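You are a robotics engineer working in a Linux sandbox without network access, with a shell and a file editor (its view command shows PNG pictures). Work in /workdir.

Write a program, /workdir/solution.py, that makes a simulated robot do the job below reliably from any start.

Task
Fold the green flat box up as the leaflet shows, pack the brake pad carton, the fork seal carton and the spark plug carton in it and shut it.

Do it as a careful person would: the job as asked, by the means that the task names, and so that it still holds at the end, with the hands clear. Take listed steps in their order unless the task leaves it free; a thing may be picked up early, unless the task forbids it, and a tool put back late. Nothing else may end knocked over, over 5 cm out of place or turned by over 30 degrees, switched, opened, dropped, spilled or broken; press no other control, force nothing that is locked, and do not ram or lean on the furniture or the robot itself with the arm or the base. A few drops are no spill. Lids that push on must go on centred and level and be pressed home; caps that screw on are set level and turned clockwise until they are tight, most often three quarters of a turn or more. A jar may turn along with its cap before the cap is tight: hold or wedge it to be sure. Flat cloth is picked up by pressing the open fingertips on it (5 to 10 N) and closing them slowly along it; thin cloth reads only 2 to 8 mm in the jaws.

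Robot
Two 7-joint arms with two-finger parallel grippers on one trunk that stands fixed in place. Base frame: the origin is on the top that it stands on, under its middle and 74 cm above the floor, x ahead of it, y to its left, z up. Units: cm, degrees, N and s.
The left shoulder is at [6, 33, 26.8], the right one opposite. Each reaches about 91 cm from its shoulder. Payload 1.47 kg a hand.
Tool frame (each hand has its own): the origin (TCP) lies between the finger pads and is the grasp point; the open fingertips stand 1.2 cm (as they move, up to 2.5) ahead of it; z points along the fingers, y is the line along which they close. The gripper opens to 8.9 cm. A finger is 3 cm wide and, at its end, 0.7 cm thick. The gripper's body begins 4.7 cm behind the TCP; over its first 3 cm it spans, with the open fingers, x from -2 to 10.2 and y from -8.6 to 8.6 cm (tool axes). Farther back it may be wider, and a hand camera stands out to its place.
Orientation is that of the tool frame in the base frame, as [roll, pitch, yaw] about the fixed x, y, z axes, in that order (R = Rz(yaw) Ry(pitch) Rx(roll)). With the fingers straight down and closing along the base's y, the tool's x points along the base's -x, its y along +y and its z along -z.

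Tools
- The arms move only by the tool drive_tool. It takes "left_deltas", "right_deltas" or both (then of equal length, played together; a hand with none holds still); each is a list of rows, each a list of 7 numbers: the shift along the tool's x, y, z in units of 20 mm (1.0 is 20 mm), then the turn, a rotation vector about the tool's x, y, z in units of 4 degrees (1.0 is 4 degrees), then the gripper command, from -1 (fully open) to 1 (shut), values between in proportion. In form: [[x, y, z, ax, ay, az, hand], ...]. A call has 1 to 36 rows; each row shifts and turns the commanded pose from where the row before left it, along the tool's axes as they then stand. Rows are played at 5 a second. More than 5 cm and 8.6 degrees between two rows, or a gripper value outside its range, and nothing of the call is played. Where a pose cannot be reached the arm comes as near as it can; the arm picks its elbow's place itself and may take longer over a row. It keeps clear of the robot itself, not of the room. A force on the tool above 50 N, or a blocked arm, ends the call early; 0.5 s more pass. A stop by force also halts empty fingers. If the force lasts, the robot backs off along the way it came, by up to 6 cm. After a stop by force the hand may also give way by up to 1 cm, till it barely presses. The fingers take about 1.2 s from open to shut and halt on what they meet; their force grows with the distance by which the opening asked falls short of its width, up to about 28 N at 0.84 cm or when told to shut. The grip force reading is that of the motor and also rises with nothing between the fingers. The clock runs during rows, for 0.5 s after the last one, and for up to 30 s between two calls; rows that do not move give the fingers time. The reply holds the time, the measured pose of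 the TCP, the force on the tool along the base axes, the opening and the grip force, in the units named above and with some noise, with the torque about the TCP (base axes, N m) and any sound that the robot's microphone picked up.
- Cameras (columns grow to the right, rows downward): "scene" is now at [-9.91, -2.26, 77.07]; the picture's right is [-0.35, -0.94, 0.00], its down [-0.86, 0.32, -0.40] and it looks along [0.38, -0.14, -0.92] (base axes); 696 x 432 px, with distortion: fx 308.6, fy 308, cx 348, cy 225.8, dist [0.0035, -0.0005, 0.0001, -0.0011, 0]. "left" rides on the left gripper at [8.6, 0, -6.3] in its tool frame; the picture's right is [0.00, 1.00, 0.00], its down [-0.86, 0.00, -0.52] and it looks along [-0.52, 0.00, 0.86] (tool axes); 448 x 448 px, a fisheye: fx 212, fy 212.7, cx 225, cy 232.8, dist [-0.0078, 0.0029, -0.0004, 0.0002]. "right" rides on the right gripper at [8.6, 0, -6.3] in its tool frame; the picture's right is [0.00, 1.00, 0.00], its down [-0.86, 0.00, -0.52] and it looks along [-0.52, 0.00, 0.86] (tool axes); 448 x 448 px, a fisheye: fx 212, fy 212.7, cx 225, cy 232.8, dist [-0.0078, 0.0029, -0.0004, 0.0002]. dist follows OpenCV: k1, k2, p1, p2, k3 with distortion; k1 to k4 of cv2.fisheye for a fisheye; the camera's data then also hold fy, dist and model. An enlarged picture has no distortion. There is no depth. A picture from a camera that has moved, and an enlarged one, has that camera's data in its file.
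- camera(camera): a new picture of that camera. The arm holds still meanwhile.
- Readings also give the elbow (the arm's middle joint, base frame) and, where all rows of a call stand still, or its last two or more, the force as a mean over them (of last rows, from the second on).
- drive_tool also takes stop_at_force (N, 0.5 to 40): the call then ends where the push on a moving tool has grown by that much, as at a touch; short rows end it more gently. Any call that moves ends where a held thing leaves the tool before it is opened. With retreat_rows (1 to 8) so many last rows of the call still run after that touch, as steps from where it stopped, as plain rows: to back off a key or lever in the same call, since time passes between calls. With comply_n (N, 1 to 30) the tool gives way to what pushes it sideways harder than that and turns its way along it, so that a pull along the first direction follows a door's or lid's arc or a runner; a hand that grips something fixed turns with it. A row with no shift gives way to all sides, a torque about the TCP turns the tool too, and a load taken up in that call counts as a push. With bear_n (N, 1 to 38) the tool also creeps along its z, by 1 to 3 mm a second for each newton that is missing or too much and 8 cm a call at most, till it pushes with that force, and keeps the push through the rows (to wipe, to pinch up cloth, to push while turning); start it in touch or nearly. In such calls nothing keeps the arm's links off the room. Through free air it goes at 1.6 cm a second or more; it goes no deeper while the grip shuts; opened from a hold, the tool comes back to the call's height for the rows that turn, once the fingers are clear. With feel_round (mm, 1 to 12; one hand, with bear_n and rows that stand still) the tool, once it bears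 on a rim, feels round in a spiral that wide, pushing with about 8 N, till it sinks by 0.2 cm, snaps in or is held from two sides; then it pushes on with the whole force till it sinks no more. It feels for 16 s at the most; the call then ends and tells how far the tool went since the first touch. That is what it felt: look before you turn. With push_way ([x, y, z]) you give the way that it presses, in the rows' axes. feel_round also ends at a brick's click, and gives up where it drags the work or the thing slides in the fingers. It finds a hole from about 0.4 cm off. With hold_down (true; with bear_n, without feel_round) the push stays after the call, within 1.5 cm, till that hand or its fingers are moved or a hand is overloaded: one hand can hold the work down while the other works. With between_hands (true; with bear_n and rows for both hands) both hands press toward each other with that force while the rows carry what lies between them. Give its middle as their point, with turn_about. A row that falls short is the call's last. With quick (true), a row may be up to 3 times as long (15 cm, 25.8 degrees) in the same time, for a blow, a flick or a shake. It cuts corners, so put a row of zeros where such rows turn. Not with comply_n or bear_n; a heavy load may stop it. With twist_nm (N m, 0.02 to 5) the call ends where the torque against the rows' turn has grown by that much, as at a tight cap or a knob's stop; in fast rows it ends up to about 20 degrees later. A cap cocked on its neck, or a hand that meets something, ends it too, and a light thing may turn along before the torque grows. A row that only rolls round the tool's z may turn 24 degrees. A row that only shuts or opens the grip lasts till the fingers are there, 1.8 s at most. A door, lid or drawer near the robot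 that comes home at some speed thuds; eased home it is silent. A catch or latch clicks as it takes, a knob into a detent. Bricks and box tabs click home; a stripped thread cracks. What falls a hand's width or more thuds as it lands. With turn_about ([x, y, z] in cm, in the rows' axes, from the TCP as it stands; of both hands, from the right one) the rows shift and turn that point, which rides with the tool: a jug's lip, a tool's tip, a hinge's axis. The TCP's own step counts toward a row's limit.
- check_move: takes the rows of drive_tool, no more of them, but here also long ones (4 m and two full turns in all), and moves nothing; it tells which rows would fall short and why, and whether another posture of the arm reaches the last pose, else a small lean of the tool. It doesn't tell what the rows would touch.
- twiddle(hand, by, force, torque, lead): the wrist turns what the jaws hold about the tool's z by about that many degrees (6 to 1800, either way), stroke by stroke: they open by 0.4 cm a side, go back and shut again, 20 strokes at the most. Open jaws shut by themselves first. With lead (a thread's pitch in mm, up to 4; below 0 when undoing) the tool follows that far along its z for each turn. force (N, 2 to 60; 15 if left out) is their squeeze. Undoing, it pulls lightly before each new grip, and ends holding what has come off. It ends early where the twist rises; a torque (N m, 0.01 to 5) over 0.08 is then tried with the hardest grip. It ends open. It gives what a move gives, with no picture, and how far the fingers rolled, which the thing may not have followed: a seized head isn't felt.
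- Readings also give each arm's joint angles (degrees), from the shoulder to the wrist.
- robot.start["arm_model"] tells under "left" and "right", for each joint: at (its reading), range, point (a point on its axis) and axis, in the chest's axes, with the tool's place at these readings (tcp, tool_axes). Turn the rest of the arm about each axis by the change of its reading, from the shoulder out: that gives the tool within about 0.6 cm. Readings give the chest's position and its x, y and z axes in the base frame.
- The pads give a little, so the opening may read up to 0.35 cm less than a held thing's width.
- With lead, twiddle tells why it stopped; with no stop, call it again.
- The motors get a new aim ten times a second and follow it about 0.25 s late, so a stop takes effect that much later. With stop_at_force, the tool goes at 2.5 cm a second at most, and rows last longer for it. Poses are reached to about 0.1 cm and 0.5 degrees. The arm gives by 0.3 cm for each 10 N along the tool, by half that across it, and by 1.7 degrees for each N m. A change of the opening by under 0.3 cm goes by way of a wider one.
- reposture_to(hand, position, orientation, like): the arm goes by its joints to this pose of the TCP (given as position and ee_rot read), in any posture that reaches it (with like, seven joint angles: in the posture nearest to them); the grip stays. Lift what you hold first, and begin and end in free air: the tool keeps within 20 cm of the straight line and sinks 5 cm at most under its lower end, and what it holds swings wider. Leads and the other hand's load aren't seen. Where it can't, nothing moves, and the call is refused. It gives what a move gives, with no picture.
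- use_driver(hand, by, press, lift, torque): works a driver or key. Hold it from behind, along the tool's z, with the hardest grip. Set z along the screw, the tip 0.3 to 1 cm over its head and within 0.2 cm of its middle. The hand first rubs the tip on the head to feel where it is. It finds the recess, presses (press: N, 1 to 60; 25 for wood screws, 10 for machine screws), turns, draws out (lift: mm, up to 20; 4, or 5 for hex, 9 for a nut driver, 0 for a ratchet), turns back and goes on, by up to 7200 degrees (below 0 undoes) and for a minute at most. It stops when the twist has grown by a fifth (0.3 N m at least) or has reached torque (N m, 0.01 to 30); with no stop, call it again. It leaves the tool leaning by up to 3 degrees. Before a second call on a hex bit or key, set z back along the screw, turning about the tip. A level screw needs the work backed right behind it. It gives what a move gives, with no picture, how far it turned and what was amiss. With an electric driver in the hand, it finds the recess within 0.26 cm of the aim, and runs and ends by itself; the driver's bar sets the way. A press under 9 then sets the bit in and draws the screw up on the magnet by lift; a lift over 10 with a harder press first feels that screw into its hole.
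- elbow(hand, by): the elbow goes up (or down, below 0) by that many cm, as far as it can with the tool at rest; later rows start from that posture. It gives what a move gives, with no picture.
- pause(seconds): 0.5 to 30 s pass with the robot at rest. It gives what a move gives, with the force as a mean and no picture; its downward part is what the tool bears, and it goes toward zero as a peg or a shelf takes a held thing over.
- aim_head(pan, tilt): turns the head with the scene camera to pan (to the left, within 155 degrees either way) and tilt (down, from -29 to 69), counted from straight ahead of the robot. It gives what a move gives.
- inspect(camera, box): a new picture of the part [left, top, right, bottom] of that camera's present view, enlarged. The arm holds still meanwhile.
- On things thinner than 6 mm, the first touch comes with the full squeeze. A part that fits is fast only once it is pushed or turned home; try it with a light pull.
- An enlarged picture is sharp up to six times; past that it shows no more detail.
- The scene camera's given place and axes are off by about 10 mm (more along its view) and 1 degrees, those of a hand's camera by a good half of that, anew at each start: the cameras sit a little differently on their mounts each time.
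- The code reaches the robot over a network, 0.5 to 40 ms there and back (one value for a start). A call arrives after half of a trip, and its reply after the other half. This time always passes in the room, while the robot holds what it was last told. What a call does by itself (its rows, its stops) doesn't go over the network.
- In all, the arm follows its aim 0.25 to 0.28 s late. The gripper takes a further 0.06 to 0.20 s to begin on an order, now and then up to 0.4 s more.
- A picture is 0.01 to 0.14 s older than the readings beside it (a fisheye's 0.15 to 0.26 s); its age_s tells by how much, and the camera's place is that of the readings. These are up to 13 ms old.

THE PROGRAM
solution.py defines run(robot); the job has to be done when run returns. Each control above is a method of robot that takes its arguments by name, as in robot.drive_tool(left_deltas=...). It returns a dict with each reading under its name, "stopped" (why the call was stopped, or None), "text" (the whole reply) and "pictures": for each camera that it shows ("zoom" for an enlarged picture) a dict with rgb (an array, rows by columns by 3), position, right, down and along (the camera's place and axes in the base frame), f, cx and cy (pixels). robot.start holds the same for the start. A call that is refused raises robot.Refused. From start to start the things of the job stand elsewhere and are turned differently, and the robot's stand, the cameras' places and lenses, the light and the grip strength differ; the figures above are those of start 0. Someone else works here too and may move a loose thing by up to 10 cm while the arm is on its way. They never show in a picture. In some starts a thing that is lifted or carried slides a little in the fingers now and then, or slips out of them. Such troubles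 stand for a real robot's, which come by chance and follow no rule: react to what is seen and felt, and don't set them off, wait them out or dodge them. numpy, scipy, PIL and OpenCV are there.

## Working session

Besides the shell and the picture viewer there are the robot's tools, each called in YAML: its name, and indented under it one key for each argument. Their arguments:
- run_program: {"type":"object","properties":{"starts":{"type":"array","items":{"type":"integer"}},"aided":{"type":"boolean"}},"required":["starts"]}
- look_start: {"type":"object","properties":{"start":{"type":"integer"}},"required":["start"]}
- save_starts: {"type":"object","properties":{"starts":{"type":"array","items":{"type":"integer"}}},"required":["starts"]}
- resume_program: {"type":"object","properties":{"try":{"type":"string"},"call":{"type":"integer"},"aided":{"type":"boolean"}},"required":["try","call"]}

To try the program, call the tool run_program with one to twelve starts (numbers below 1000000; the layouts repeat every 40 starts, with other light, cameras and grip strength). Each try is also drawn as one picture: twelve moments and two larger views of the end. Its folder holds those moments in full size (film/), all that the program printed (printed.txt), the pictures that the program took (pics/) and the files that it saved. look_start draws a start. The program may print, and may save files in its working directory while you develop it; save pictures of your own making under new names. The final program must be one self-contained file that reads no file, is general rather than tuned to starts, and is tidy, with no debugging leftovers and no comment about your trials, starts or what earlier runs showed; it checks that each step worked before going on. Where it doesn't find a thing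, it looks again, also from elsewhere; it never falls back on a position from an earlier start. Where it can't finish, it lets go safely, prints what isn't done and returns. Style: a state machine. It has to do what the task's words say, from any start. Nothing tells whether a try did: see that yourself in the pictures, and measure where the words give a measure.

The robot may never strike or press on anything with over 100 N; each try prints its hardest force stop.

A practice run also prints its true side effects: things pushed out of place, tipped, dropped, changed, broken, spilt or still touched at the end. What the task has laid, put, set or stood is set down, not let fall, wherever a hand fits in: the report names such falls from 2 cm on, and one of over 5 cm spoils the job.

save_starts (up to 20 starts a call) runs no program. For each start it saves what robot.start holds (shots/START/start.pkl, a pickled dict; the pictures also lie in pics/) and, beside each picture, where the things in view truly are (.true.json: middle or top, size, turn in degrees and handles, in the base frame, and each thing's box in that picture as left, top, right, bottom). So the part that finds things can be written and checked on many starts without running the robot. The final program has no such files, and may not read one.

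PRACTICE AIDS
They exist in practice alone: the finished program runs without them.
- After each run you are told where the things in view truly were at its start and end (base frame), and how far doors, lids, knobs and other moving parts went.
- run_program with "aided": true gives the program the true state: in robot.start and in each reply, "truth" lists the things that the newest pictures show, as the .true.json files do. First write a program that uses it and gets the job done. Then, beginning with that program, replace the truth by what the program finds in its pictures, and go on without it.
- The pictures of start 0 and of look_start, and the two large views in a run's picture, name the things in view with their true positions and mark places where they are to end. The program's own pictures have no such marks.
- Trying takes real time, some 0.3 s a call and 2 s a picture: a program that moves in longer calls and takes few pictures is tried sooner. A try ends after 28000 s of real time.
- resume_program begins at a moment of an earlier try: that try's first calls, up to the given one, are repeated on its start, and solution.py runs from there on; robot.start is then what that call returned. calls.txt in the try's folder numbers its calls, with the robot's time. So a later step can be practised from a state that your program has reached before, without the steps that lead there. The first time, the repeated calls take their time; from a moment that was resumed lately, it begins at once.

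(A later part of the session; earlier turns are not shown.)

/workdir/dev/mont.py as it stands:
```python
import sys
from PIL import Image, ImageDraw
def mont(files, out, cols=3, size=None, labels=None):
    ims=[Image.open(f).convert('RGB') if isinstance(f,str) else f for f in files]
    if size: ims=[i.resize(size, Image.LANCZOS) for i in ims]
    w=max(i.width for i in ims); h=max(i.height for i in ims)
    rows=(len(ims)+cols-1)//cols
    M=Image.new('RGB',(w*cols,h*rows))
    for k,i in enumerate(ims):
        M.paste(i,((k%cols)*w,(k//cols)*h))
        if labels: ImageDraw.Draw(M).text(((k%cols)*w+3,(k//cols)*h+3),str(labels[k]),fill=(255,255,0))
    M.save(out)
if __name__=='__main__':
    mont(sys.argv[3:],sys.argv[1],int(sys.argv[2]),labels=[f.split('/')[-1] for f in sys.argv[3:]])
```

```bash
cd /workdir; cat src/g_job.py
```

```text
# ---------------------------------------------------------------- the job

LEANS = 0, 22, 40   # of a hand that holds a carton; the last one does not fit into the box


@dataclass(eq=False)
class Carton:
    name: str
    size: tuple             # length, width and height
    berth: tuple            # where it goes on the box's floor, lengthwise along X
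    place: np.ndarray = None
    boxed: bool = False     # it lies on the box's floor
    packed: bool = False

    @property
    def symmetry(self):
        return 90 if self.size[0] == self.size[1] else 180

    def grasp(self, level, lean):
        """The pose that holds the carton across its width, in its own frame."""
        return fingers_at(vec(0, 0, level + 0.45 + 1.5 * sin(lean)), attitude(0, lean, 180), self.size[1])

    def outline(self):
        length, width, _ = self.size
        return to_base(self.place, mirrored([(length / 2, -width / 2), (length / 2, width / 2)], 0))


@dataclass
class Carriage:
    """How a carton is taken somewhere: the grasp, and the arm's postures above and at both ends."""
    hand: str
    lean: float
    turned: float
    start: np.ndarray
    goal: np.ndarray
    end: np.ndarray
    level: float


class Job:
    """A state machine: each state is a method that gives the next one."""
    patience, squeezes, drag = 8, (0.5, 0.), 19

    def __init__(self, robot):
        self.body = Body(robot)
        self.cartons = [Carton('fork seal carton', (5., 5., 2.), (-4.7, 2.)),
                        Carton('spark plug carton', (8.8, 2.5, 2.3), (3.2, 3.8)),
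                        Carton('brake pad carton', (7.8, 5., 2.2), (2.7, -2.1))]
        self.place = self.chart = self.agenda = self.stance = self.held = self.load = None
        self.slack, self.done, self.begun, self.setbacks, self.calibrated = np.zeros(3), [], set(), 0, False

    def run(self):
        state = self.survey
        while state:
            try:
                state = state()
            except (Trouble, self.body.robot.Refused) as trouble:
                print(f'{state.__name__}: {trouble}')
                self.setbacks += 1
                state = None if state == self.finish else self.recover if self.setbacks <= self.patience else self.finish

    # ------------------------------------------------------------ states

    def plan(self):
        if sum(len(steps) for _, steps in STAGES) == len(self.done):
            return self.finish
        self.agenda = self.chart.plan(self.done, self.place)
        step, way = self.agenda[0]
        if len(way) == 1 and self.choose(step).room > -0.5:
            return self.clear_way if self.in_the_way() else self.fold if self.calibrated else self.calibrate
        return self.clear_way if self.in_the_way() else self.slide

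    def clear_way(self):
        """Set a carton aside that lies where the card is going to be."""
        self.let_go()
        self.park(self.in_the_way()[0])
        return self.plan

    def slide(self):
        """Slide the card to where the next step is done: under shut fingers while flat, later by a side."""
        self.let_go()
        step, corners = self.agenda[0]
        body = self.body
        if not self.done:
            corners = np.c_[corners[:, :2], np.full(len(corners), self.place[2])]
        outline = outline_before(step)
        hand, grip, postures, count = self.best_grip(straightened(body.room, outline, [self.place, *corners]))
        body.enter(hand, postures)
        self.look([hand])
        way = straightened(body.room, outline, [self.place, *corners])[:count]
        poses = [placed(place, grip) for place in way]
        if self.done:
            body.move(hand, [(poses[0][0] + UP * 6, poses[0][1], 3.5), (*poses[0][:2], 3.5), poses[0]])
            body.move(hand, poses, 2)
            body.move(hand, [(None, None, 3.5)])
        else:
            self.bear_on(hand, poses[0], 11)
            for leg in np.array_split(np.diff(way, axis=0), len(way) // 8 + 1):
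                body.shift(hand, leg.sum(0) * [1, 1, 0], 1.2)
                body.press(hand, [(-UP, 11)])
        body.rise(hand)
        self.place = way[-1]
        self.look([hand])
        return self.plan

    def fold(self):
        """Do the next step of the leaflet."""
        step = self.agenda[0][0]
        if step.hold is None:
            return self.pack
        if not self.stay_for(step):
            self.let_go()
            self.stance = stance = self.choose(step)
            holder = OTHER[stance.worker]
            self.body.travel({holder: stance.hold_posture, stance.worker: stance.posture})
            planned = self.place
            self.look(HANDS)
            if norm(self.place[:2] - planned[:2]) > 2 or abs(wrap(self.place[2] - planned[2])) > 5:
                return self.plan
            self.bear_on(holder, fingers_at(to_base(self.place, step.hold), stance.hold), step.weight,
                         -step.brace * heading(self.place[2] + step.away))
            self.held = holder, step.hold
        self.slack = np.zeros(3)
        step.perform(self)
        self.check(step)
        self.done.append(step)
        return self.plan

    def pack(self):
        self.let_go()
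        for carton in self.cartons:
            if not carton.packed:
                carriage = self.carriage(carton, self.berths(carton, self.place), 0, CARD)
                if carriage:
                    carton.packed = self.transfer(carton, carriage)
                else:
                    self.park(carton)
                return self.pack
        self.done.append(self.agenda[0][0])
        return self.plan

    def recover(self):
        self.let_go()
        self.look_round()
        return self.plan

    def finish(self):
        self.let_go()
        for _, steps in STAGES:
            for step in steps:
                if step not in self.done:
                    print('not done:', step.name)
        return None

    # ------------------------------------------------------------ looking

    def viewpoint(self, hand, target, spin):
        """A posture from which a hand's camera looks down on a point, with the last joint at an angle; or None."""
        arm = self.body.arms[hand]
        shares, swings = (part.ravel() for part in np.meshgrid((0, 0.1, 0.2, 0.3, 0.4, -0.2), (0, 12, -12, 25, -25)))
        spots = arm.foot + spun((target - arm.foot) * (1 - shares[:, None]), swings) + 21 * UP
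        (postures,), slack = arm.follow([(spots, attitude(azimuth(spots - arm.foot)))])
        postures[:, 6] = spin
        fit = np.minimum(slack, self.body.room.clearance(self.body.balls(hand, postures), self.body.level)) > 2
        return postures[fit][norm(spots[fit] - target).argmin()] if fit.any() else None

    def calibrate(self):
        """Look at the card from all round, to learn how the cameras sit on the hands."""
        for hand in HANDS:
            spins = sorted((-110, 0, 110), reverse=self.body.joints(hand)[6] > 0)
            for spin, spot in zip(spins, ((-7, 0, 0), (0, 17, 0), (7, 0, 0))):
                posture = self.viewpoint(hand, to_base(self.place, vec(*spot)), spin)
                if posture is not None:
                    self.body.enter(hand, posture[None])
                    self.look([hand])
        self.calibrated = True
        return self.plan

    # ------------------------------------------------------------ hands on the card

    def choose(self, step):
        return stances(self.body, step, self.place[None], (0., 25., -25.))[0]

    def stay_for(self, step):
        """Bring the working hand to the next step while the other keeps its hold, if there is room for that."""
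        if not self.held or norm(self.held[1] - step.hold) > 5.1:
            return False
        body, holder = self.body, self.held[0]
        worker, best = OTHER[holder], Stance()
        for variant, swivel in itertools.product(step.variants, (0., 25., -25.)):
            room, postures, balls = reach(body, worker, [placed(self.place, pose) for pose in step.keys(variant)], swivel)
            room = min(room, gap_between(balls, body.balls(holder, body.joints(holder))).min() + 1)
            if room > best.room:
                best = Stance(room, worker, variant, postures[0])
        route = best.room > 2 and body.route(worker, body.joints(worker), best.posture, body.joints(holder))
        if not route:
            return False
        for posture in route:
            body.swing(worker, posture)
        self.stance = best
        return self.weigh(holder, step.weight, -step.brace * heading(self.place[2] + step.away))

    def bear_on(self, hand, pose, force, brace=np.zeros(2)):
        """Set shut fingers on the card and press it on the table, pushing aside with no more than the brace."""
        position, rotation, _ = pose
        position = position + UP * (np.abs(rotation[2, :2]) @ [1.5, TIP])
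        self.body.move(hand, [(position + UP * CLEAR, rotation, 0.), (position + UP * 0.6, None, None)])
        self.body.shift(hand, self.body.lag(hand) - 1.1 * UP, 0.2)
        if not self.weigh(hand, force, brace):
            raise Trouble('the card is not where it was seen')

    def weigh(self, hand, force, brace):
        self.body.press(hand, [(-UP, force), (heading(0.), brace[0]), (heading(90.), brace[1])])
        return self.body.force(hand)[2] > 0.7 * force

    def let_go(self):
        if self.load:
            self.deliver()
        for hand in sorted(HANDS, key=lambda hand: bool(self.held) and hand == self.held[0]):
            self.body.rise(hand)
        self.held = None

    def approach(self, poses, step=3.):
        """Bring the working hand through free air, and note by how much it falls short there."""
        self.work(poses, step)
        self.slack = self.body.lag(self.stance.worker)

    def work(self, poses, step=1.):
        """Move the working hand through poses of the box frame."""
        poses = [placed(self.place, pose) for pose in poses]
        self.body.move(self.stance.worker, [(position + self.slack, *rest) for position, *rest in poses], step)

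    def tip(self):
        """The middle between the working hand's fingertips, in the box frame."""
        position, rotation = self.body.pose(self.stance.worker)
        return from_base(self.place, position + rotation[:, 2] * finger_length(self.body.opening(self.stance.worker)))

    def best_grip(self, way):
        """The hand, grip and posture that take the card farthest along a way, and how far that is."""
        best = (0, 0), None
        for hand, arm in self.body.arms.items():
            if self.done:
                sides = [np.sign(step.crease[0]) for step in STAGES[0][1] if step in self.done]
                grips = [fingers_at(vec(side * (SIDE_X + 0.2), y, 2.6), attitude(towards, lean, 180))
                         for side in sides for y in (3, -3) for towards in (90, -90) for lean in (0, 25)]
            else:
                inward = azimuth(arm.foot - way[0] * [1, 1, 0]) - way[0][2]
                grips = [fingers_at(vec(0, 6, CARD), attitude(inward, lean, camera))
                         for lean in (0, 25) for camera in (180, 90, -90)]
            for grip in grips:
                poses = [placed(way[0], (grip[0] + UP * CLEAR, *grip[1:]))] + [placed(place, grip) for place in way[::2]]
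                start = arm.guess(*poses[0][:2])
                rooms, postures = [], []
                for pose in poses:
                    (start,), slack = arm.follow([pose], q=start)
                    postures.append(start)
                    rooms.append(min(slack, self.body.room.clearance(arm.balls(start))))
                    if rooms[-1] < 0.5:
                        break
                count = len(way) if rooms[-1] >= 0.5 else 2 * len(rooms) - 5
                merit = count, min(min(rooms), AMPLE) - abs(postures[0][6] - self.body.joints(hand)[6]) / 200
                if count > 1 and merit > best[0]:
                    best = merit, (hand, grip, np.array(postures), count + 4 * (count == len(way)))
        if best[1] is None:
            raise Trouble('no arm can slide the box on')
        return best[1]

    # ------------------------------------------------------------ cartons

    def swept(self):
        """Points of the table that the card, or a hand beside it, is going to pass over."""
        points, place = [], self.place
        for step, corners in self.agenda:
            outline = outline_before(step)
            way = straightened(self.body.room, outline, [place, *corners])
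            points.append(to_base(way[::2, None], np.r_[outline, outline * 0.6, outline * 0.2]).reshape(-1, 3))
            points.append(to_base(way[-1], np.array([position - back * rotation[:, 2] for variant in step.variants
                                                     for position, rotation, _ in step.keys(variant) for back in (-3, 6)])))
            place = corners[-1]
        return np.concatenate(points)[:, :2]

    def in_the_way(self):
        swept = self.swept()
        return [carton for carton in self.cartons if not carton.packed and distances(carton.outline()[:, :2], swept).min() < 3]

    def grasp_room(self, hand, carton, places, level, lean):
        """The room that an arm has to hold a carton at places, and its postures above and at them."""
        position, rotation, width = placed(places, carton.grasp(level, lean))
        room, postures, _ = reach(self.body, hand, [(position + UP * CLEAR, rotation, width), (position, rotation, width)])
        return np.minimum(room, AMPLE) - lean / 20, postures

    def berths(self, carton, place):
        """The two ways in which a carton can lie at its berth."""
        spot = to_base(place, vec(*carton.berth, 0))
        return np.array([[*spot[:2], place[2] + flip] for flip in (0, 180)])

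    def parking(self, carton):
        """Free places for a carton, and their costs: near it and in reach of an arm that can pack it, if possible."""
        room, box = self.body.room, next(corners[-1] for step, corners in self.agenda if step.hold is None)
        spots = np.stack(np.meshgrid(np.arange(12, 76, 3.), np.arange(-90, 91, 3.), [0.]), -1).reshape(-1, 3)
        others = np.array([other.place[:2] for other in self.cartons if other is not carton])
        free = np.min([room.inside(spots) - 5, room.distance(spots + UP) - 8,
                       distances(spots[:, :2], self.swept()).min(1) - 8, distances(spots[:, :2], others).min(1) - 12], 0)
        costs = norm(spots[:, :2] - carton.place[:2]) / 60 + np.maximum(2 - free, 0) / 2
        chosen = np.flatnonzero((free > -1) & (np.min([norm(spots - foot) for foot in room.feet], 0) < 72))
        places = np.concatenate([spots[chosen] + [0, 0, yaw] for yaw in range(0, 360, 45)])
        later = np.full(len(places), NO_ROOM)
        for hand, lean in itertools.product(HANDS, LEANS[:2]):
            inside = self.grasp_room(hand, carton, self.berths(carton, box), CARD, lean)[0].max()
            if inside > 0:
                here = self.grasp_room(hand, carton, places, 0, lean)[0]
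                later = np.maximum(later, np.minimum(inside, np.maximum(here, np.roll(here, len(places) // 2))))
        return places, np.tile(costs[chosen], 8) + np.clip(2.5 - later, 0, 3) + 3 * (later < 0)

    def carriage(self, carton, goals, costs, level):
        """The best way to take a carton to one of the goals, or None."""
        others = np.concatenate([other.outline() for other in self.cartons if other is not carton])[:, :2]
        places = carton.place + np.outer(np.arange(0, 360, carton.symmetry), UP)
        fingers = to_base(places[:, None], np.outer([-1, 1], [0, carton.size[1] / 2 + 1.5, 0]))[..., :2]
        spare = 2 * distances(fingers, others).min((1, 2)) - 2
        best, merit = None, -np.inf
        for hand, lean in itertools.product(HANDS, LEANS[:2] if level or carton.boxed else LEANS):
            picks, starts = self.grasp_room(hand, carton, places, CARD * carton.boxed, lean)
            i = np.minimum(picks, spare).argmax()
            if picks[i] < -1:
                continue
            drops, ends = self.grasp_room(hand, carton, goals, level, lean)
            merits = np.where(drops > -0.5, (np.minimum(picks[i], spare[i]) + drops) / 2 - costs, -np.inf)
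            k = merits.argmax()
            if merits[k] > merit:
                best, merit = Carriage(hand, lean, places[i, 2] - carton.place[2], starts[:, i], goals[k], ends[:, k], level), merits[k]
        return best

    def park(self, carton):
        places, costs = self.parking(carton)
        carriage = len(places) and self.carriage(carton, places, costs, 0.)
        if not carriage:
            raise Trouble(f'no arm can set the {carton.name} aside')
        self.transfer(carton, carriage)

    def transfer(self, carton, carriage):
        """Pick a carton up and set it down; tells whether it was still where it had been seen."""
        body, hand, width = self.body, carriage.hand, carton.size[1]
        body.enter(hand, np.r_[carriage.start, carriage.end])
        for height, allowed in ((3.5, 3), (0.6, 1.5)):
            known = carton.place
            self.look_at(carton, hand)
            if norm(carton.place[:2] - known[:2]) > allowed or abs(carton.place[2] - known[2]) > 20:
                return False
            position, rotation, _ = placed(carton.place + carriage.turned * UP, carton.grasp(CARD * carton.boxed, carriage.lean))
            body.move(hand, [(position + UP * 3.5, rotation, width + 2.8), (position + UP * height, None, None)])
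        body.move(hand, [(position + body.lag(hand), None, width + 1.4), (None, None, 0.)], carrying=True)
        if abs(body.opening(hand) - width) > 0.7:
            body.move(hand, [(None, None, min(body.opening(hand) + 1.5, OPEN))])
            raise Trouble(f'the {carton.name} is not in the fingers')
        self.load = carton, carriage
        self.deliver()
        return True

    def deliver(self):
        """Take the carton that a hand holds to its goal, lower it until it stands, and let go of it."""
        (carton, carriage), body = self.load, self.body
        hand, width = carriage.hand, carton.size[1]
        body.call('pause', seconds=1)
        if body.opening(hand) < width - 0.7:
            self.load = None
            raise Trouble(f'the {carton.name} has slipped out')
        body.rise(hand, carrying=True)
        body.travel({hand: carriage.end[0]})
        position, rotation, _ = placed(carriage.goal, carton.grasp(carriage.level, carriage.lean))
        body.move(hand, [(position + UP * 8, rotation, None), (position + UP * 1.6, None, None)], carrying=True)
        body.shift(hand, body.lag(hand) * [1, 1, 0], carrying=True)
        if body.opening(hand) < width - 0.7:
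            raise Trouble(f'the {carton.name} is no longer in the fingers')
        body.touch(hand, (position[2] - 0.3 - body.pose(hand)[0][2]) * UP, 4)
        body.move(hand, [(None, None, width + 0.8), (None, None, None)])
        carton.place, self.load = carriage.goal, None
        body.rise(hand)
```

```bash
cd /workdir; cat dev/devjob.py dev/mk.sh dev/fake.py dev/rooms.py dev/truth.py dev/cam.py dev/g2.py dev/g3.py; cat /tmp/v1.py /tmp/v2.py /tmp/v3.py
```

```text
import pickle,time
T0=time.time()
np.set_printoptions(precision=2, suppress=True, linewidth=220)
import builtins
def print(*a): builtins.print(*a,file=open('log.txt','a'))
ALL=[s for _,ss in STAGES for s in ss]
def short(n): return ''.join(w[0] for w in n.split()).upper()
class Dev(Job):
    two=1; last={}; n=0; MAXCALLS=900; MAXTIME=2000; rep=[]; patience=0; START=0; DONE=[]; PLAN=None; STOP=None; LEAF=None
    def __init__(s,robot):
        super().__init__(robot); s.T={}; s.note(robot.start); call=s.body.call; s.shots=[]
        def c(tool,**k):
            r=call(tool,**k); s.note(r); s.n+=1
            if s.n>s.MAXCALLS or time.time()-T0>s.MAXTIME: raise SystemExit('too many calls')
            if r.get('stopped'): print('   STOP',r['stopped'][11:85])
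            for l in r['text'].split('\n'):
                if 'out of reach' in l or not l.startswith(('left','right','clock','chest','head','taken','stopped','stops')): print('   TEXT',l[:140])
            if r.get('pictures'):
                pickle.dump(dict(pictures=r['pictures'],truth=dict(s.T),now=r.get('truth'),reading={k:v for k,v in s.body.reading.items() if k not in('pictures','truth')},done=[x.name for x in s.done],model={k:v for k,v in robot.start.items() if k not in('pictures','truth')}),open(f'shot{len(s.shots):03d}.pkl','wb')); s.shots.append(0)
            return r
        s.body.call=c
    def note(s,r):
        for t in r.get('truth') or []: s.T[t['name']]=t
    def at(s,n): t=s.T[n]; return vec(*t['centre'][:2],t['yaw'])
    def survey(s):
        s.done=[x for n in s.DONE for x in ALL if short(x.name)==n]
        s.body.room=dev_room(s.START,s.body,s.LEAF)
        if s.done or 'green flat box' not in s.T:
            for h in ('scene','left','right'): s.body.call('camera',camera=h)
        s.place=s.at('green flat box')
        for c in s.cartons:
            c.place=s.at(c.name) if c.name in s.T else vec(*s.CARTONS[c.name])
            c.packed='C' in s.DONE
        if s.PLAN:
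            class Fixed:
                def plan(_,done,place):
                    out=[]
                    for n,way in s.PLAN:
                        x=next(x for x in ALL if short(x.name)==n)
                        if x in done: continue
                        way=np.array(way,float)
                        if not out and norm(way[-1,:2]-place[:2])<2.5 and abs(wrap(way[-1,2]-place[2]))<6: way=way[-1:]
                        out.append((x,way))
                    return out
            s.chart=Fixed()
        else: s.chart=Chart(s.body,s.place[2])
        return s.plan
    def plan(s):
        if s.done and short(s.done[-1].name)==s.STOP: return None
        n=super().plan(); s.rep=s.rep+[(n.__name__,len(s.done))]
        if s.rep.count(s.rep[-1])>7: raise SystemExit('loop')
        print(f"t{s.body.reading['clock']:.0f} #{s.n} ==",n.__name__,s.agenda[0][0].name if s.agenda else '',s.place); return n
    def look(s,hands):
        s.body.call('pause',seconds=0.5)
        for h in hands: s.body.call('camera',camera=h)
        p=s.at('green flat box'); s.place=vec(*p[:2],s.place[2]+wrap(p[2]-s.place[2]))
    def look_at(s,c,h):
        s.body.call('camera',camera=h); p=s.at(c.name); c.place=vec(*p[:2],c.place[2]+wrap(p[2]-c.place[2]))
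    def check(s,step):
        s.body.call('pause',seconds=0.5)
        for h in HANDS: s.body.call('camera',camera=h)
    def watch(s,tag):
        if tag=='pinched':
            c=to_base(s.place,vec(0,6,0)); s.body.call('aim_head',pan=float(azimuth(c)),tilt=float(min(68,np.degrees(np.arctan2(72,norm(c))))))
        else: s.body.call('camera',camera='scene')
        s.log(tag)
    def latched(s): return s.T['green flat box inner wall']['now']>75
    def shut(s): return s.T['green flat box lid']['now']>82 and s.T['green flat box back wall']['now']>80
    def look_round(s):
        s.look(('scene','left','right'))
        for c in s.cartons: c.place=s.at(c.name)
    def log_weight(s,h): s.body.call('pause',seconds=1.5); print('   weight',s.body.force(h))
    def angles(s):
        b=s.T['green flat box']
        return f"d{from_base(s.place,vec(*b['centre']))[:2].round(1)} t{b['tilt']} "+' '.join(f"{short(n[15:])}={t['now']:.0f}" for n,t in sorted(s.T.items()) if 'now' in t and abs(t['now']-s.last.get(n,0))>1.5 and not s.last.update({n:t['now']}))
    def log(s,tag,other=None):
        h=s.stance.worker; R=turn(UP,-s.place[2])
        if other:
            p,Q=s.body.pose(other); tag+=str(from_base(s.place,p+Q[:,2]*2.45-Q[:,0]*1.5).round(1))
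        print(re.sub(r'\.(?=[ \]])| +(?= )|(?<=\[) ','',f"  {tag:8s} t{s.body.reading['clock']:.0f} {h[0]} tip{s.tip().round(1)} F{(R@s.body.force(h)).round(0)} H{(R@s.body.force(OTHER[h])).round(0)} w{s.body.opening(h):.1f} | "+s.angles()).replace(' w0.0','').replace(' t0 ',' '))

def ticket(tag):
    import os
    for i in range(99):
        try: os.mkdir(f'/tmp/ticket_{tag}_{i}'); return i
        except FileExistsError: pass
#!/bin/bash
cd /workdir; cat src/a_head.py src/b_arm.py src/c_body.py src/e_steps.py src/f_plan.py src/g_job.py dev/rooms.py dev/devjob.py dev/$1.py > solution.py; python -m py_compile solution.py
"""Kinematic dry run of the whole state machine: python dev/fake.py START..."""
import sys,time,os,pickle; sys.path.insert(0,'/workdir/dev')
import truth
exec(''.join(open(f'/workdir/src/{n}.py').read() for n in('a_head','b_arm','c_body','e_steps','f_plan','g_job'))+open('/workdir/dev/rooms.py').read())
np.set_printoptions(precision=0,suppress=True,linewidth=200)
def short(n): return ''.join(w[0] for w in n.split()).upper()
class Fake:
    class Refused(Exception): pass
    def __init__(s,i):
        s.start=truth.start(i); s.arms={h:Arm(s.start,h) for h in HANDS}; s.q={h:np.array(s.start[h+'_joint angles'],float) for h in HANDS}
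        s.aim={h:s.arms[h].frames(s.q[h])[:2] for h in HANDS}; s.w={h:8.9 for h in HANDS}; s.t=0; s.worst=[]; s.tag=''; s.grasp=None; s.n=0
    def reply(s):
        r={'heard':'click','stopped':None,'clock':s.t}; s.n+=1
        for h in HANDS:
            p,R=s.arms[h].frames(s.q[h])[:2]
            r.update({h+'_position':p,h+'_ee_rot':Rotation.from_matrix(R).as_euler('xyz',degrees=True),h+'_force':[0,0,20],h+'_gripper_width':max(s.w[h],s.grasp or 0),h+'_joint angles':s.q[h]})
        return r
    def check(s,h,miss=0):
        b=s.arms[h].balls(s.q[h]); g=gap_between(b,s.arms[OTHER[h]].balls(s.q[OTHER[h]])); c=s.room.clearance(b)
        lim=np.minimum(s.q[h]-s.arms[h].low,s.arms[h].high-s.q[h]).min()
        if g<-1.5 or c<-0.5 or miss>0.3 or lim<0: s.worst.append((s.tag,h,round(float(g),1),round(float(c),1),round(float(miss),1),round(float(lim))))
    def reposture_to(s,hand,position,orientation,like):
        like=np.array(like); d=np.abs(like-s.q[hand]).max(); s.t+=1+d/45
        for q in np.linspace(s.q[hand],like,6)[1:]: s.q[hand]=q; s.check(hand)
        s.aim[hand]=s.arms[hand].frames(like)[:2]; return s.reply()
    def drive_tool(s,left_deltas=None,right_deltas=None,**k):
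        for h,rows in (('left',left_deltas),('right',right_deltas)):
            for j,r in enumerate(rows or []):
                p,R=s.aim[h]; assert norm(np.array(r[:3]))*2<=5 and norm(np.array(r[3:6]))*4<=8.6
                s.aim[h]=p+R@np.array(r[:3])*2,R@Rotation.from_rotvec(np.array(r[3:6])*4,degrees=True).as_matrix(); s.w[h]=(1-r[6])*4.45
                if j%3==2 or j==len(rows)-1: s.q[h],miss=s.arms[h].solve(*s.aim[h],s.q[h]); s.check(h,miss)
                s.t+=0.2
        s.t+=0.5; return s.reply()
    def camera(s,camera): return s.reply()
    def pause(s,seconds): s.t+=seconds; return s.reply()
class Dry(Job):
    patience=0; two=1
    def finish(s): pass
    def survey(s):
        i=s.i; T=truth.things(i); at=lambda n:vec(*T[n]['centre'][:2],T[n]['yaw'])
        s.body.room=s.body.robot.room=dev_room(i,s.body,T['box leaflet']['centre'][:2] if 'box leaflet' in T else None)
        s.place=at('green flat box'); s.body.press=lambda *a,**k:True
        for c in s.cartons: c.place=at(c.name)
        f=f'/tmp/chart{i}.pkl'; t=time.time()
        if os.environ.get('FIX'):
            exec(open(f'/tmp/plan{i}.py').read(),globals()); ALL=[x for _,ss in STAGES for x in ss]
            class Fixed:
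                def plan(_,done,place):
                    out=[]
                    for n,way in PLAN:
                        x=next(x for x in ALL if short(x.name)==n)
                        if x in done: continue
                        way=np.array(way,float)
                        if not out and norm(way[-1,:2]-place[:2])<2.5 and abs(wrap(way[-1,2]-place[2]))<6: way=way[-1:]
                        out.append((x,way))
                    return out
            ch=Fixed()
        elif os.path.exists(f):
            d=pickle.load(open(f,'rb')); ch=Chart.__new__(Chart); ch.__dict__=d; ch.body=s.body; ch.costs={x:d['costs'][x.name] for _,ss in STAGES for x in ss}
        else:
            ch=Chart(s.body,s.place[2]); pickle.dump({**ch.__dict__,'body':None,'costs':{x.name:c for x,c in ch.costs.items()}},open(f,'wb'))
        s.chart=ch; s.out=f'start {i} {s.place} chart {time.time()-t:.0f}s:'; s.k=0; return s.plan
    def plan(s):
        n=super().plan(); s.k+=1; assert s.k<40,s.out
        s.body.robot.tag=n.__name__+' '+short(s.agenda[0][0].name)
        if n==s.fold: s.out+=' '+short(s.agenda[0][0].name)
        elif n==s.slide: s.out+=f' ->{s.agenda[0][1][-1]}'
        return n
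    def transfer(s,c,k):
        s.body.robot.grasp=c.size[1]; r=super().transfer(c,k); s.body.robot.grasp=None
        s.out+=f' {c.name[0]}:{k.hand[0]}'+('' if k.level else f'{c.place[:2]}')
        return r
    def bear_on(s,*a): s.out+='.'; super().bear_on(*a)
    def look(s,hands): pass
    def look_at(s,c,h): pass
    def check(s,step): pass
    def recover(s): pass
    def latched(s): return True
    def look_round(s): pass
    def shut(s): return True
    def log(s,*t): pass
    def watch(s,t): pass
    def log_weight(s,h): pass
def bite(self,job):
    job.approach([self.pose(job.stance.variant, self.length + 1.2, z, 0) for z in (0.7,)]); job.body.robot.t+=12; return False
Fold.bite=bite; Fold.resisted=lambda *a:True
if __name__=='__main__':
  for i in map(int,sys.argv[1:]):
    t=time.time(); r=Fake(i); j=Dry(r); j.i=i
    try: j.run()
    except AssertionError as e: print('LOOP')
    w={}
    for x in r.worst: w[x[:2]]=min(w.get(x[:2],x),x,key=lambda y:min(y[2],y[3],-y[4],y[5]))
    print(j.out,f'| done {len(j.done)} robot {r.t:.0f}s calls {r.n} cpu {time.time()-t:.0f}s',list(w.values()),flush=True)
def dev_room(i,body,leaf=None):
    feet=[a.foot for a in body.arms.values()]
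    if i in (0,11,23,25): return Room(-45.,vec(-100,-25),vec(62,54),vec(56,2.9,-45),feet)
    if i in (7,9): return Room(90.,vec(-100,-54),vec(58,26),vec(-13,30,90),feet)
    if i in (15,16,19,24,27,31,36): return Room(90.,vec(-100,-47),vec(42,30),vec(-19,14,90),feet)
    if i==12: return Room(45.,vec(-60,-32),vec(105,48),vec(33,77,45),feet)
    return Room(-45.,vec(-70,-25),vec(90,54),vec(*(leaf or (68,-12)),-45),feet)
import json,pickle,numpy as np
def things(i):
    T={}
    for c in ['scene','left','right']:
        for t in json.load(open(f'/workdir/shots/{i}/pics/000_{c}.true.json'))['things']: T[t['name']]=t
    return T
def start(i): return pickle.load(open(f'/workdir/shots/{i}/start.pkl','rb'))
def Rz(a):
    a=np.radians(a); c,s=np.cos(a),np.sin(a); return np.array([[c,-s,0],[s,c,0],[0,0,1]])
import numpy as np, cv2, json
from PIL import Image
def load(path):
    p=json.load(open(path[:-4]+'.json')); p['rgb']=np.array(Image.open(path).convert('RGB')); return p
def project(p,P):
    P=np.asarray(P,float)-np.array(p['position'])
    x=P@np.array(p['right']); y=P@np.array(p['down']); z=P@np.array(p['along'])
    f=p['f']; fy=p.get('fy',f)
    if p.get('model')=='fisheye':
        r=np.hypot(x,y); th=np.arctan2(r,z); k=p['dist']
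        td=th*(1+k[0]*th**2+k[1]*th**4+k[2]*th**6+k[3]*th**8); s=td/np.maximum(r,1e-9)
        u,v=x*s,y*s; ok=th<1.1
    else:
        ok=z>1; z=np.maximum(z,1e-3); u,v=x/z,y/z
        if 'dist' in p:
            k1,k2,p1,p2,k3=p['dist']; r2=u*u+v*v; ok&=r2<3; g=1+k1*r2+k2*r2**2+k3*r2**3
            u,v=u*g+2*p1*u*v+p2*(r2+2*u*u), v*g+p1*(r2+2*v*v)+2*p2*u*v
    return np.stack([p['cx']+f*u,p['cy']+fy*v],-1),ok
def ortho(p,c,yaw,xr,yr,res,z=0.):
    xs=np.arange(xr[0],xr[1],res); ys=np.arange(yr[1],yr[0],-res)
    X,Y=np.meshgrid(xs,ys); a=np.radians(yaw)
    P=np.stack([c[0]+X*np.cos(a)-Y*np.sin(a),c[1]+X*np.sin(a)+Y*np.cos(a),X*0+z],-1)
    uv,ok=project(p,P); uv[~ok]=-10
    return cv2.remap(p['rgb'],uv[...,0].astype('f4'),uv[...,1].astype('f4'),cv2.INTER_CUBIC)
def run(robot):
    import pickle
    b=Body(robot); pics=[dict(p,name=n) for n,p in robot.start['pictures'].items()]; T={t['name']:t for t in robot.start['truth']}
    for pan in (-135,-45,45,135):
        r=b.call('aim_head',pan=pan,tilt=62); print(list(r['pictures']),r['clock']); pics+=[dict(p,name=n) for n,p in r['pictures'].items()]; T.update({t['name']:t for t in r['truth']})
    pickle.dump((pics,T,{k:v for k,v in robot.start.items() if k not in('pictures','truth')}),open('survey.pkl','wb'))
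    if abs(T['green flat box']['centre'][0]-64)<2 and T['green flat box']['centre'][1]>40:
        b.room=dev_room(12,b); out=[]
        for h,p,az,lean in (('left',(22,2,16),10,62),('right',(22,-2,18),-10,50),('left',(8,17,22),55,45),('right',(8,-17,22),-55,45),('right',(-2,-17,22),-70,25),('left',(14,10,30),40,20)):
            try:
                q,room=b.arms[h].follow([(vec(*p),attitude(az,lean,180))]); print(h,p,room)
                b.enter(h,q); b.call('pause',seconds=.5); out.append(b.call('camera',camera=h)['pictures'][h])
            except Exception as e: print(e)
        pickle.dump(out,open('mast.pkl','wb'))
def run(robot):
    import pickle
    b=Body(robot); pics=[dict(p,name=n) for n,p in robot.start['pictures'].items()]; T={t['name']:t for t in robot.start['truth']}
    for pan in (-90,0,90):
        b.call('aim_head',pan=pan,tilt=60); b.call('pause',seconds=.5); r=b.call('camera',camera='scene'); pics+=[dict(p,name=n) for n,p in r['pictures'].items()]; T.update({t['name']:t for t in r['truth']})
    pickle.dump((pics,T,{k:v for k,v in robot.start.items() if k not in('pictures','truth')}),open('survey.pkl','wb'))
    b.call('aim_head',pan=150,tilt=-25)
import pickle,sys; sys.path.insert(0,'/workdir/dev')
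import numpy as np, cv2
from PIL import Image
from mont import mont
from cam import *
ims=[]
L=[0,1,33,7,16,12]
for i in L:
    pics,T,st=pickle.load(open(f'runs/062_start{i}/survey.pkl','rb'))
    res=0.5; xs=np.arange(-110,130,res); ys=np.arange(130,-130,-res); X,Y=np.meshgrid(xs,ys); P=np.stack([X,Y,0*X],-1)
    best=np.full(X.shape,-9.); out=np.zeros(X.shape+(3,),'u1')
    for p in pics:
        if p['name']!='scene': continue
        uv,ok=project(p,P); h,w=p['rgb'].shape[:2]
        m=np.minimum(np.minimum(uv[...,0],w-uv[...,0]),np.minimum(uv[...,1],h-uv[...,1])); m[~ok]=-9
        im=cv2.remap(p['rgb'],uv[...,0].astype('f4'),uv[...,1].astype('f4'),cv2.INTER_LINEAR); k=(m>best)&(m>0); out[k]=im[k]; best[k]=m[k]
    ims.append(Image.fromarray(out))
mont(ims,'view/a.png',3,labels=L)
import pickle,sys,glob; sys.path.insert(0,'/workdir/dev')
from PIL import Image
from mont import mont
run=sys.argv[1]
fs=sorted(glob.glob(f'runs/{run}/shot*.pkl')); 
if len(sys.argv)==2:
    o=[]
    for k,f in enumerate(fs):
        d=pickle.load(open(f,'rb')); o.append(f"{k}:{list(d['pictures'])[0][0]}{len(d['done'])}")
    print(' '.join(o))
else:
    ims=[];L=[]
    for k in map(int,sys.argv[2:]):
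        d=pickle.load(open(fs[k],'rb')); ims.append(Image.fromarray(list(d['pictures'].values())[0]['rgb'])); L.append(k)
    mont(ims,'view/a.png',3,size=(600,600),labels=L)
import pickle,sys; sys.path.insert(0,'/workdir/dev')
import numpy as np, cv2, truth
from cam import *
import matplotlib; matplotlib.use('Agg'); import matplotlib.pyplot as plt
fig,ax=plt.subplots(1,2,figsize=(16,8))
rng=np.random.default_rng(0)
for i in range(40):
    st=truth.start(i); T=truth.things(i)
    for n,p in st['pictures'].items():
        im=cv2.GaussianBlur(p['rgb'].astype('f4'),(0,0),0.8)+4; L=np.log(im); A=np.stack([L[...,0]-L[...,1],L[...,1]-L[...,2]],-1)
        def put(P,c,k=0,s=4):
            uv,ok=project(p,P); h,w=im.shape[:2]; ok&=(uv>5).all(1)&(uv<[w-5,h-5 if n=='scene' else 290]).all(1)
            if n!='scene': ok&=np.hypot(*(uv-224).T)<215
            u=uv[ok].round().astype(int); v=A[u[:,1],u[:,0]]; ax[k].scatter(v[:,0],v[:,1],c=c,s=s,lw=0)
        b=T['green flat box']; R=truth.Rz(b['yaw'])
        if n!='scene': put(np.c_[rng.uniform(-7,7,25),rng.uniform(-12,25,25),np.zeros(25)]@R.T+b['centre'],'g')
        for nm,c,sz in (('brake pad carton','r',(2.5,1.2)),('fork seal carton','b',(1.2,1.2)),('spark plug carton','y',(3,.5))):
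            if n!='scene' and nm in T:
                t=T[nm]; put(np.c_[rng.uniform(-1,1,(20,2))*sz,np.zeros(20)+1]@truth.Rz(t['yaw']).T+t['centre'],c)
        if i not in (0,11,23,25,7,9,12,15,16,19,24,27,31,36):
            Q=truth.Rz(-45)
            if n!='scene': put(np.c_[rng.uniform(-10,30,30),rng.uniform(-20,45,30),np.zeros(30)]@Q.T,'saddlebrown',1)
            else: put(np.c_[rng.uniform(8,25,30),rng.uniform(-8,25,30),np.zeros(30)]@Q.T,'orange',1)
            put(np.c_[rng.uniform(0,70,30),rng.uniform(-50,-30,30),np.zeros(30)]@Q.T,'k',1)
            put(np.c_[rng.uniform(0,30,20),rng.uniform(58,70,20),np.zeros(20)]@Q.T,'c',1)
            if n!='scene': put(np.c_[rng.uniform(105,130,30),rng.uniform(-20,30,30),np.zeros(30)]@Q.T,'m',1)
ax[1].set_xlim(-.3,.8); ax[1].set_ylim(-.3,.9)
for a in ax: a.grid()
plt.tight_layout(); plt.savefig('view/a.png',dpi=80)
```

```bash
cd /workdir; cat > dev/plot.py <<'EOF'
import numpy as np, cv2
class Plot:
    def __init__(s,xr,yr,size=700,grid=0.5):
        s.xr,s.yr,s.n=xr,yr,size; s.im=np.full((size,size,3),255,'u1')
        for x in np.arange(np.ceil(xr[0]/grid)*grid,xr[1],grid):
            u=int(s.uv([[x,0]])[0,0]); cv2.line(s.im,(u,0),(u,size),(220,220,220)); cv2.putText(s.im,f'{x:.2g}',(u+2,size-4),0,.4,(0,0,0))
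        for y in np.arange(np.ceil(yr[0]/grid)*grid,yr[1],grid):
            v=int(s.uv([[0,y]])[0,1]); cv2.line(s.im,(0,v),(size,v),(220,220,220)); cv2.putText(s.im,f'{y:.2g}',(2,v-2),0,.4,(0,0,0))
    def uv(s,P):
        P=np.asarray(P,float); return np.c_[(P[:,0]-s.xr[0])/(s.xr[1]-s.xr[0])*s.n,(s.yr[1]-P[:,1])/(s.yr[1]-s.yr[0])*s.n]
    def dots(s,P,c):
        for u,v in s.uv(P).astype(int): cv2.circle(s.im,(int(u),int(v)),1,c,-1)
EOF
python - <<'EOF'
import re
t=open('/tmp/v3.py').read()
t=t.replace("import matplotlib; matplotlib.use('Agg'); import matplotlib.pyplot as plt\nfig,ax=plt.subplots(1,2,figsize=(16,8))","from plot import Plot\nax=[Plot((-2.5,2.5),(-2,3)),Plot((-.3,.8),(-.3,.8),grid=.1)]\nC=dict(g=(0,160,0),r=(255,0,0),b=(0,0,255),y=(200,200,0),saddlebrown=(140,70,20),orange=(255,160,0),k=(0,0,0),c=(0,200,200),m=(255,0,255))")
t=t.replace("ax[k].scatter(v[:,0],v[:,1],c=c,s=s,lw=0)","[a.dots(v,C[c]) for a in ax]")
t=t[:t.index("ax[1].set_xlim")]+"from PIL import Image\nImage.fromarray(np.hstack([a.im for a in ax])).save('view/a.png')\n"
open('/tmp/v3.py','w').write(t)
EOF
python /tmp/v3.py
```

```text
(no output)
```

View /workdir/view/a.png

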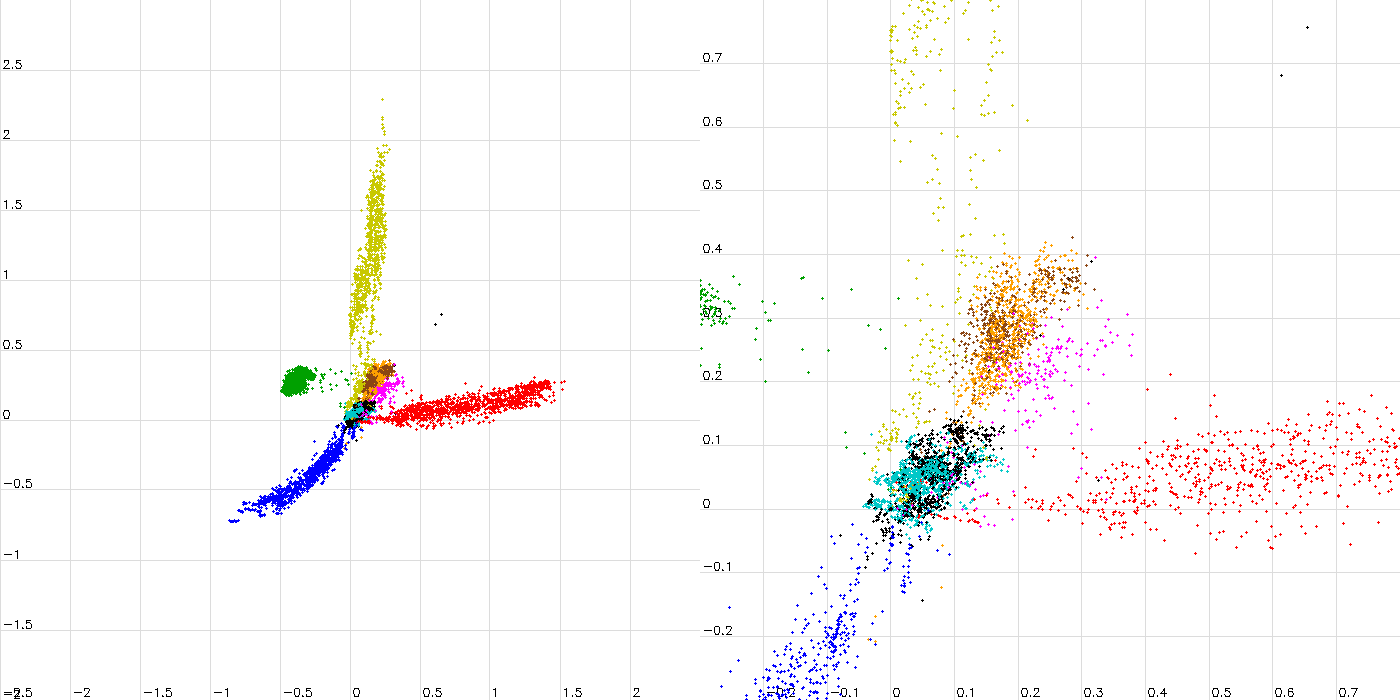

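```bash
cd /workdir; python /tmp/v2.py 061_start88; python /tmp/v2.py 061_start88 10 18 28 46 58 64
```

```text
0:r0 1:r0 2:r0 3:r0 4:l0 5:l0 6:r0 7:r0 8:r0 9:r0 10:l0 11:l0 12:l0 13:r0 14:r0 15:r0 16:l0 17:r0 18:l0 19:r0 20:r1 21:r1 22:l1 23:r1 24:l1 25:r1 26:l2 27:r2 28:l2 29:r2 30:l3 31:r3 32:l3 33:r3 34:l4 35:r4 36:l4 37:r4 38:r5 39:r5 40:l5 41:r5 42:l5 43:r5 44:l6 45:r6 46:l6 47:r6 48:l7 49:r7 50:l7 51:r7 52:l8 53:l8 54:l8 55:r8 56:l8 57:r8 58:l9 59:r9 60:l10 61:l10 62:l10 63:l10 64:l10 65:l10 66:l11 67:r11 68:s11 69:s11 70:s11 71:s11 72:s11 73:l11 74:r11
```

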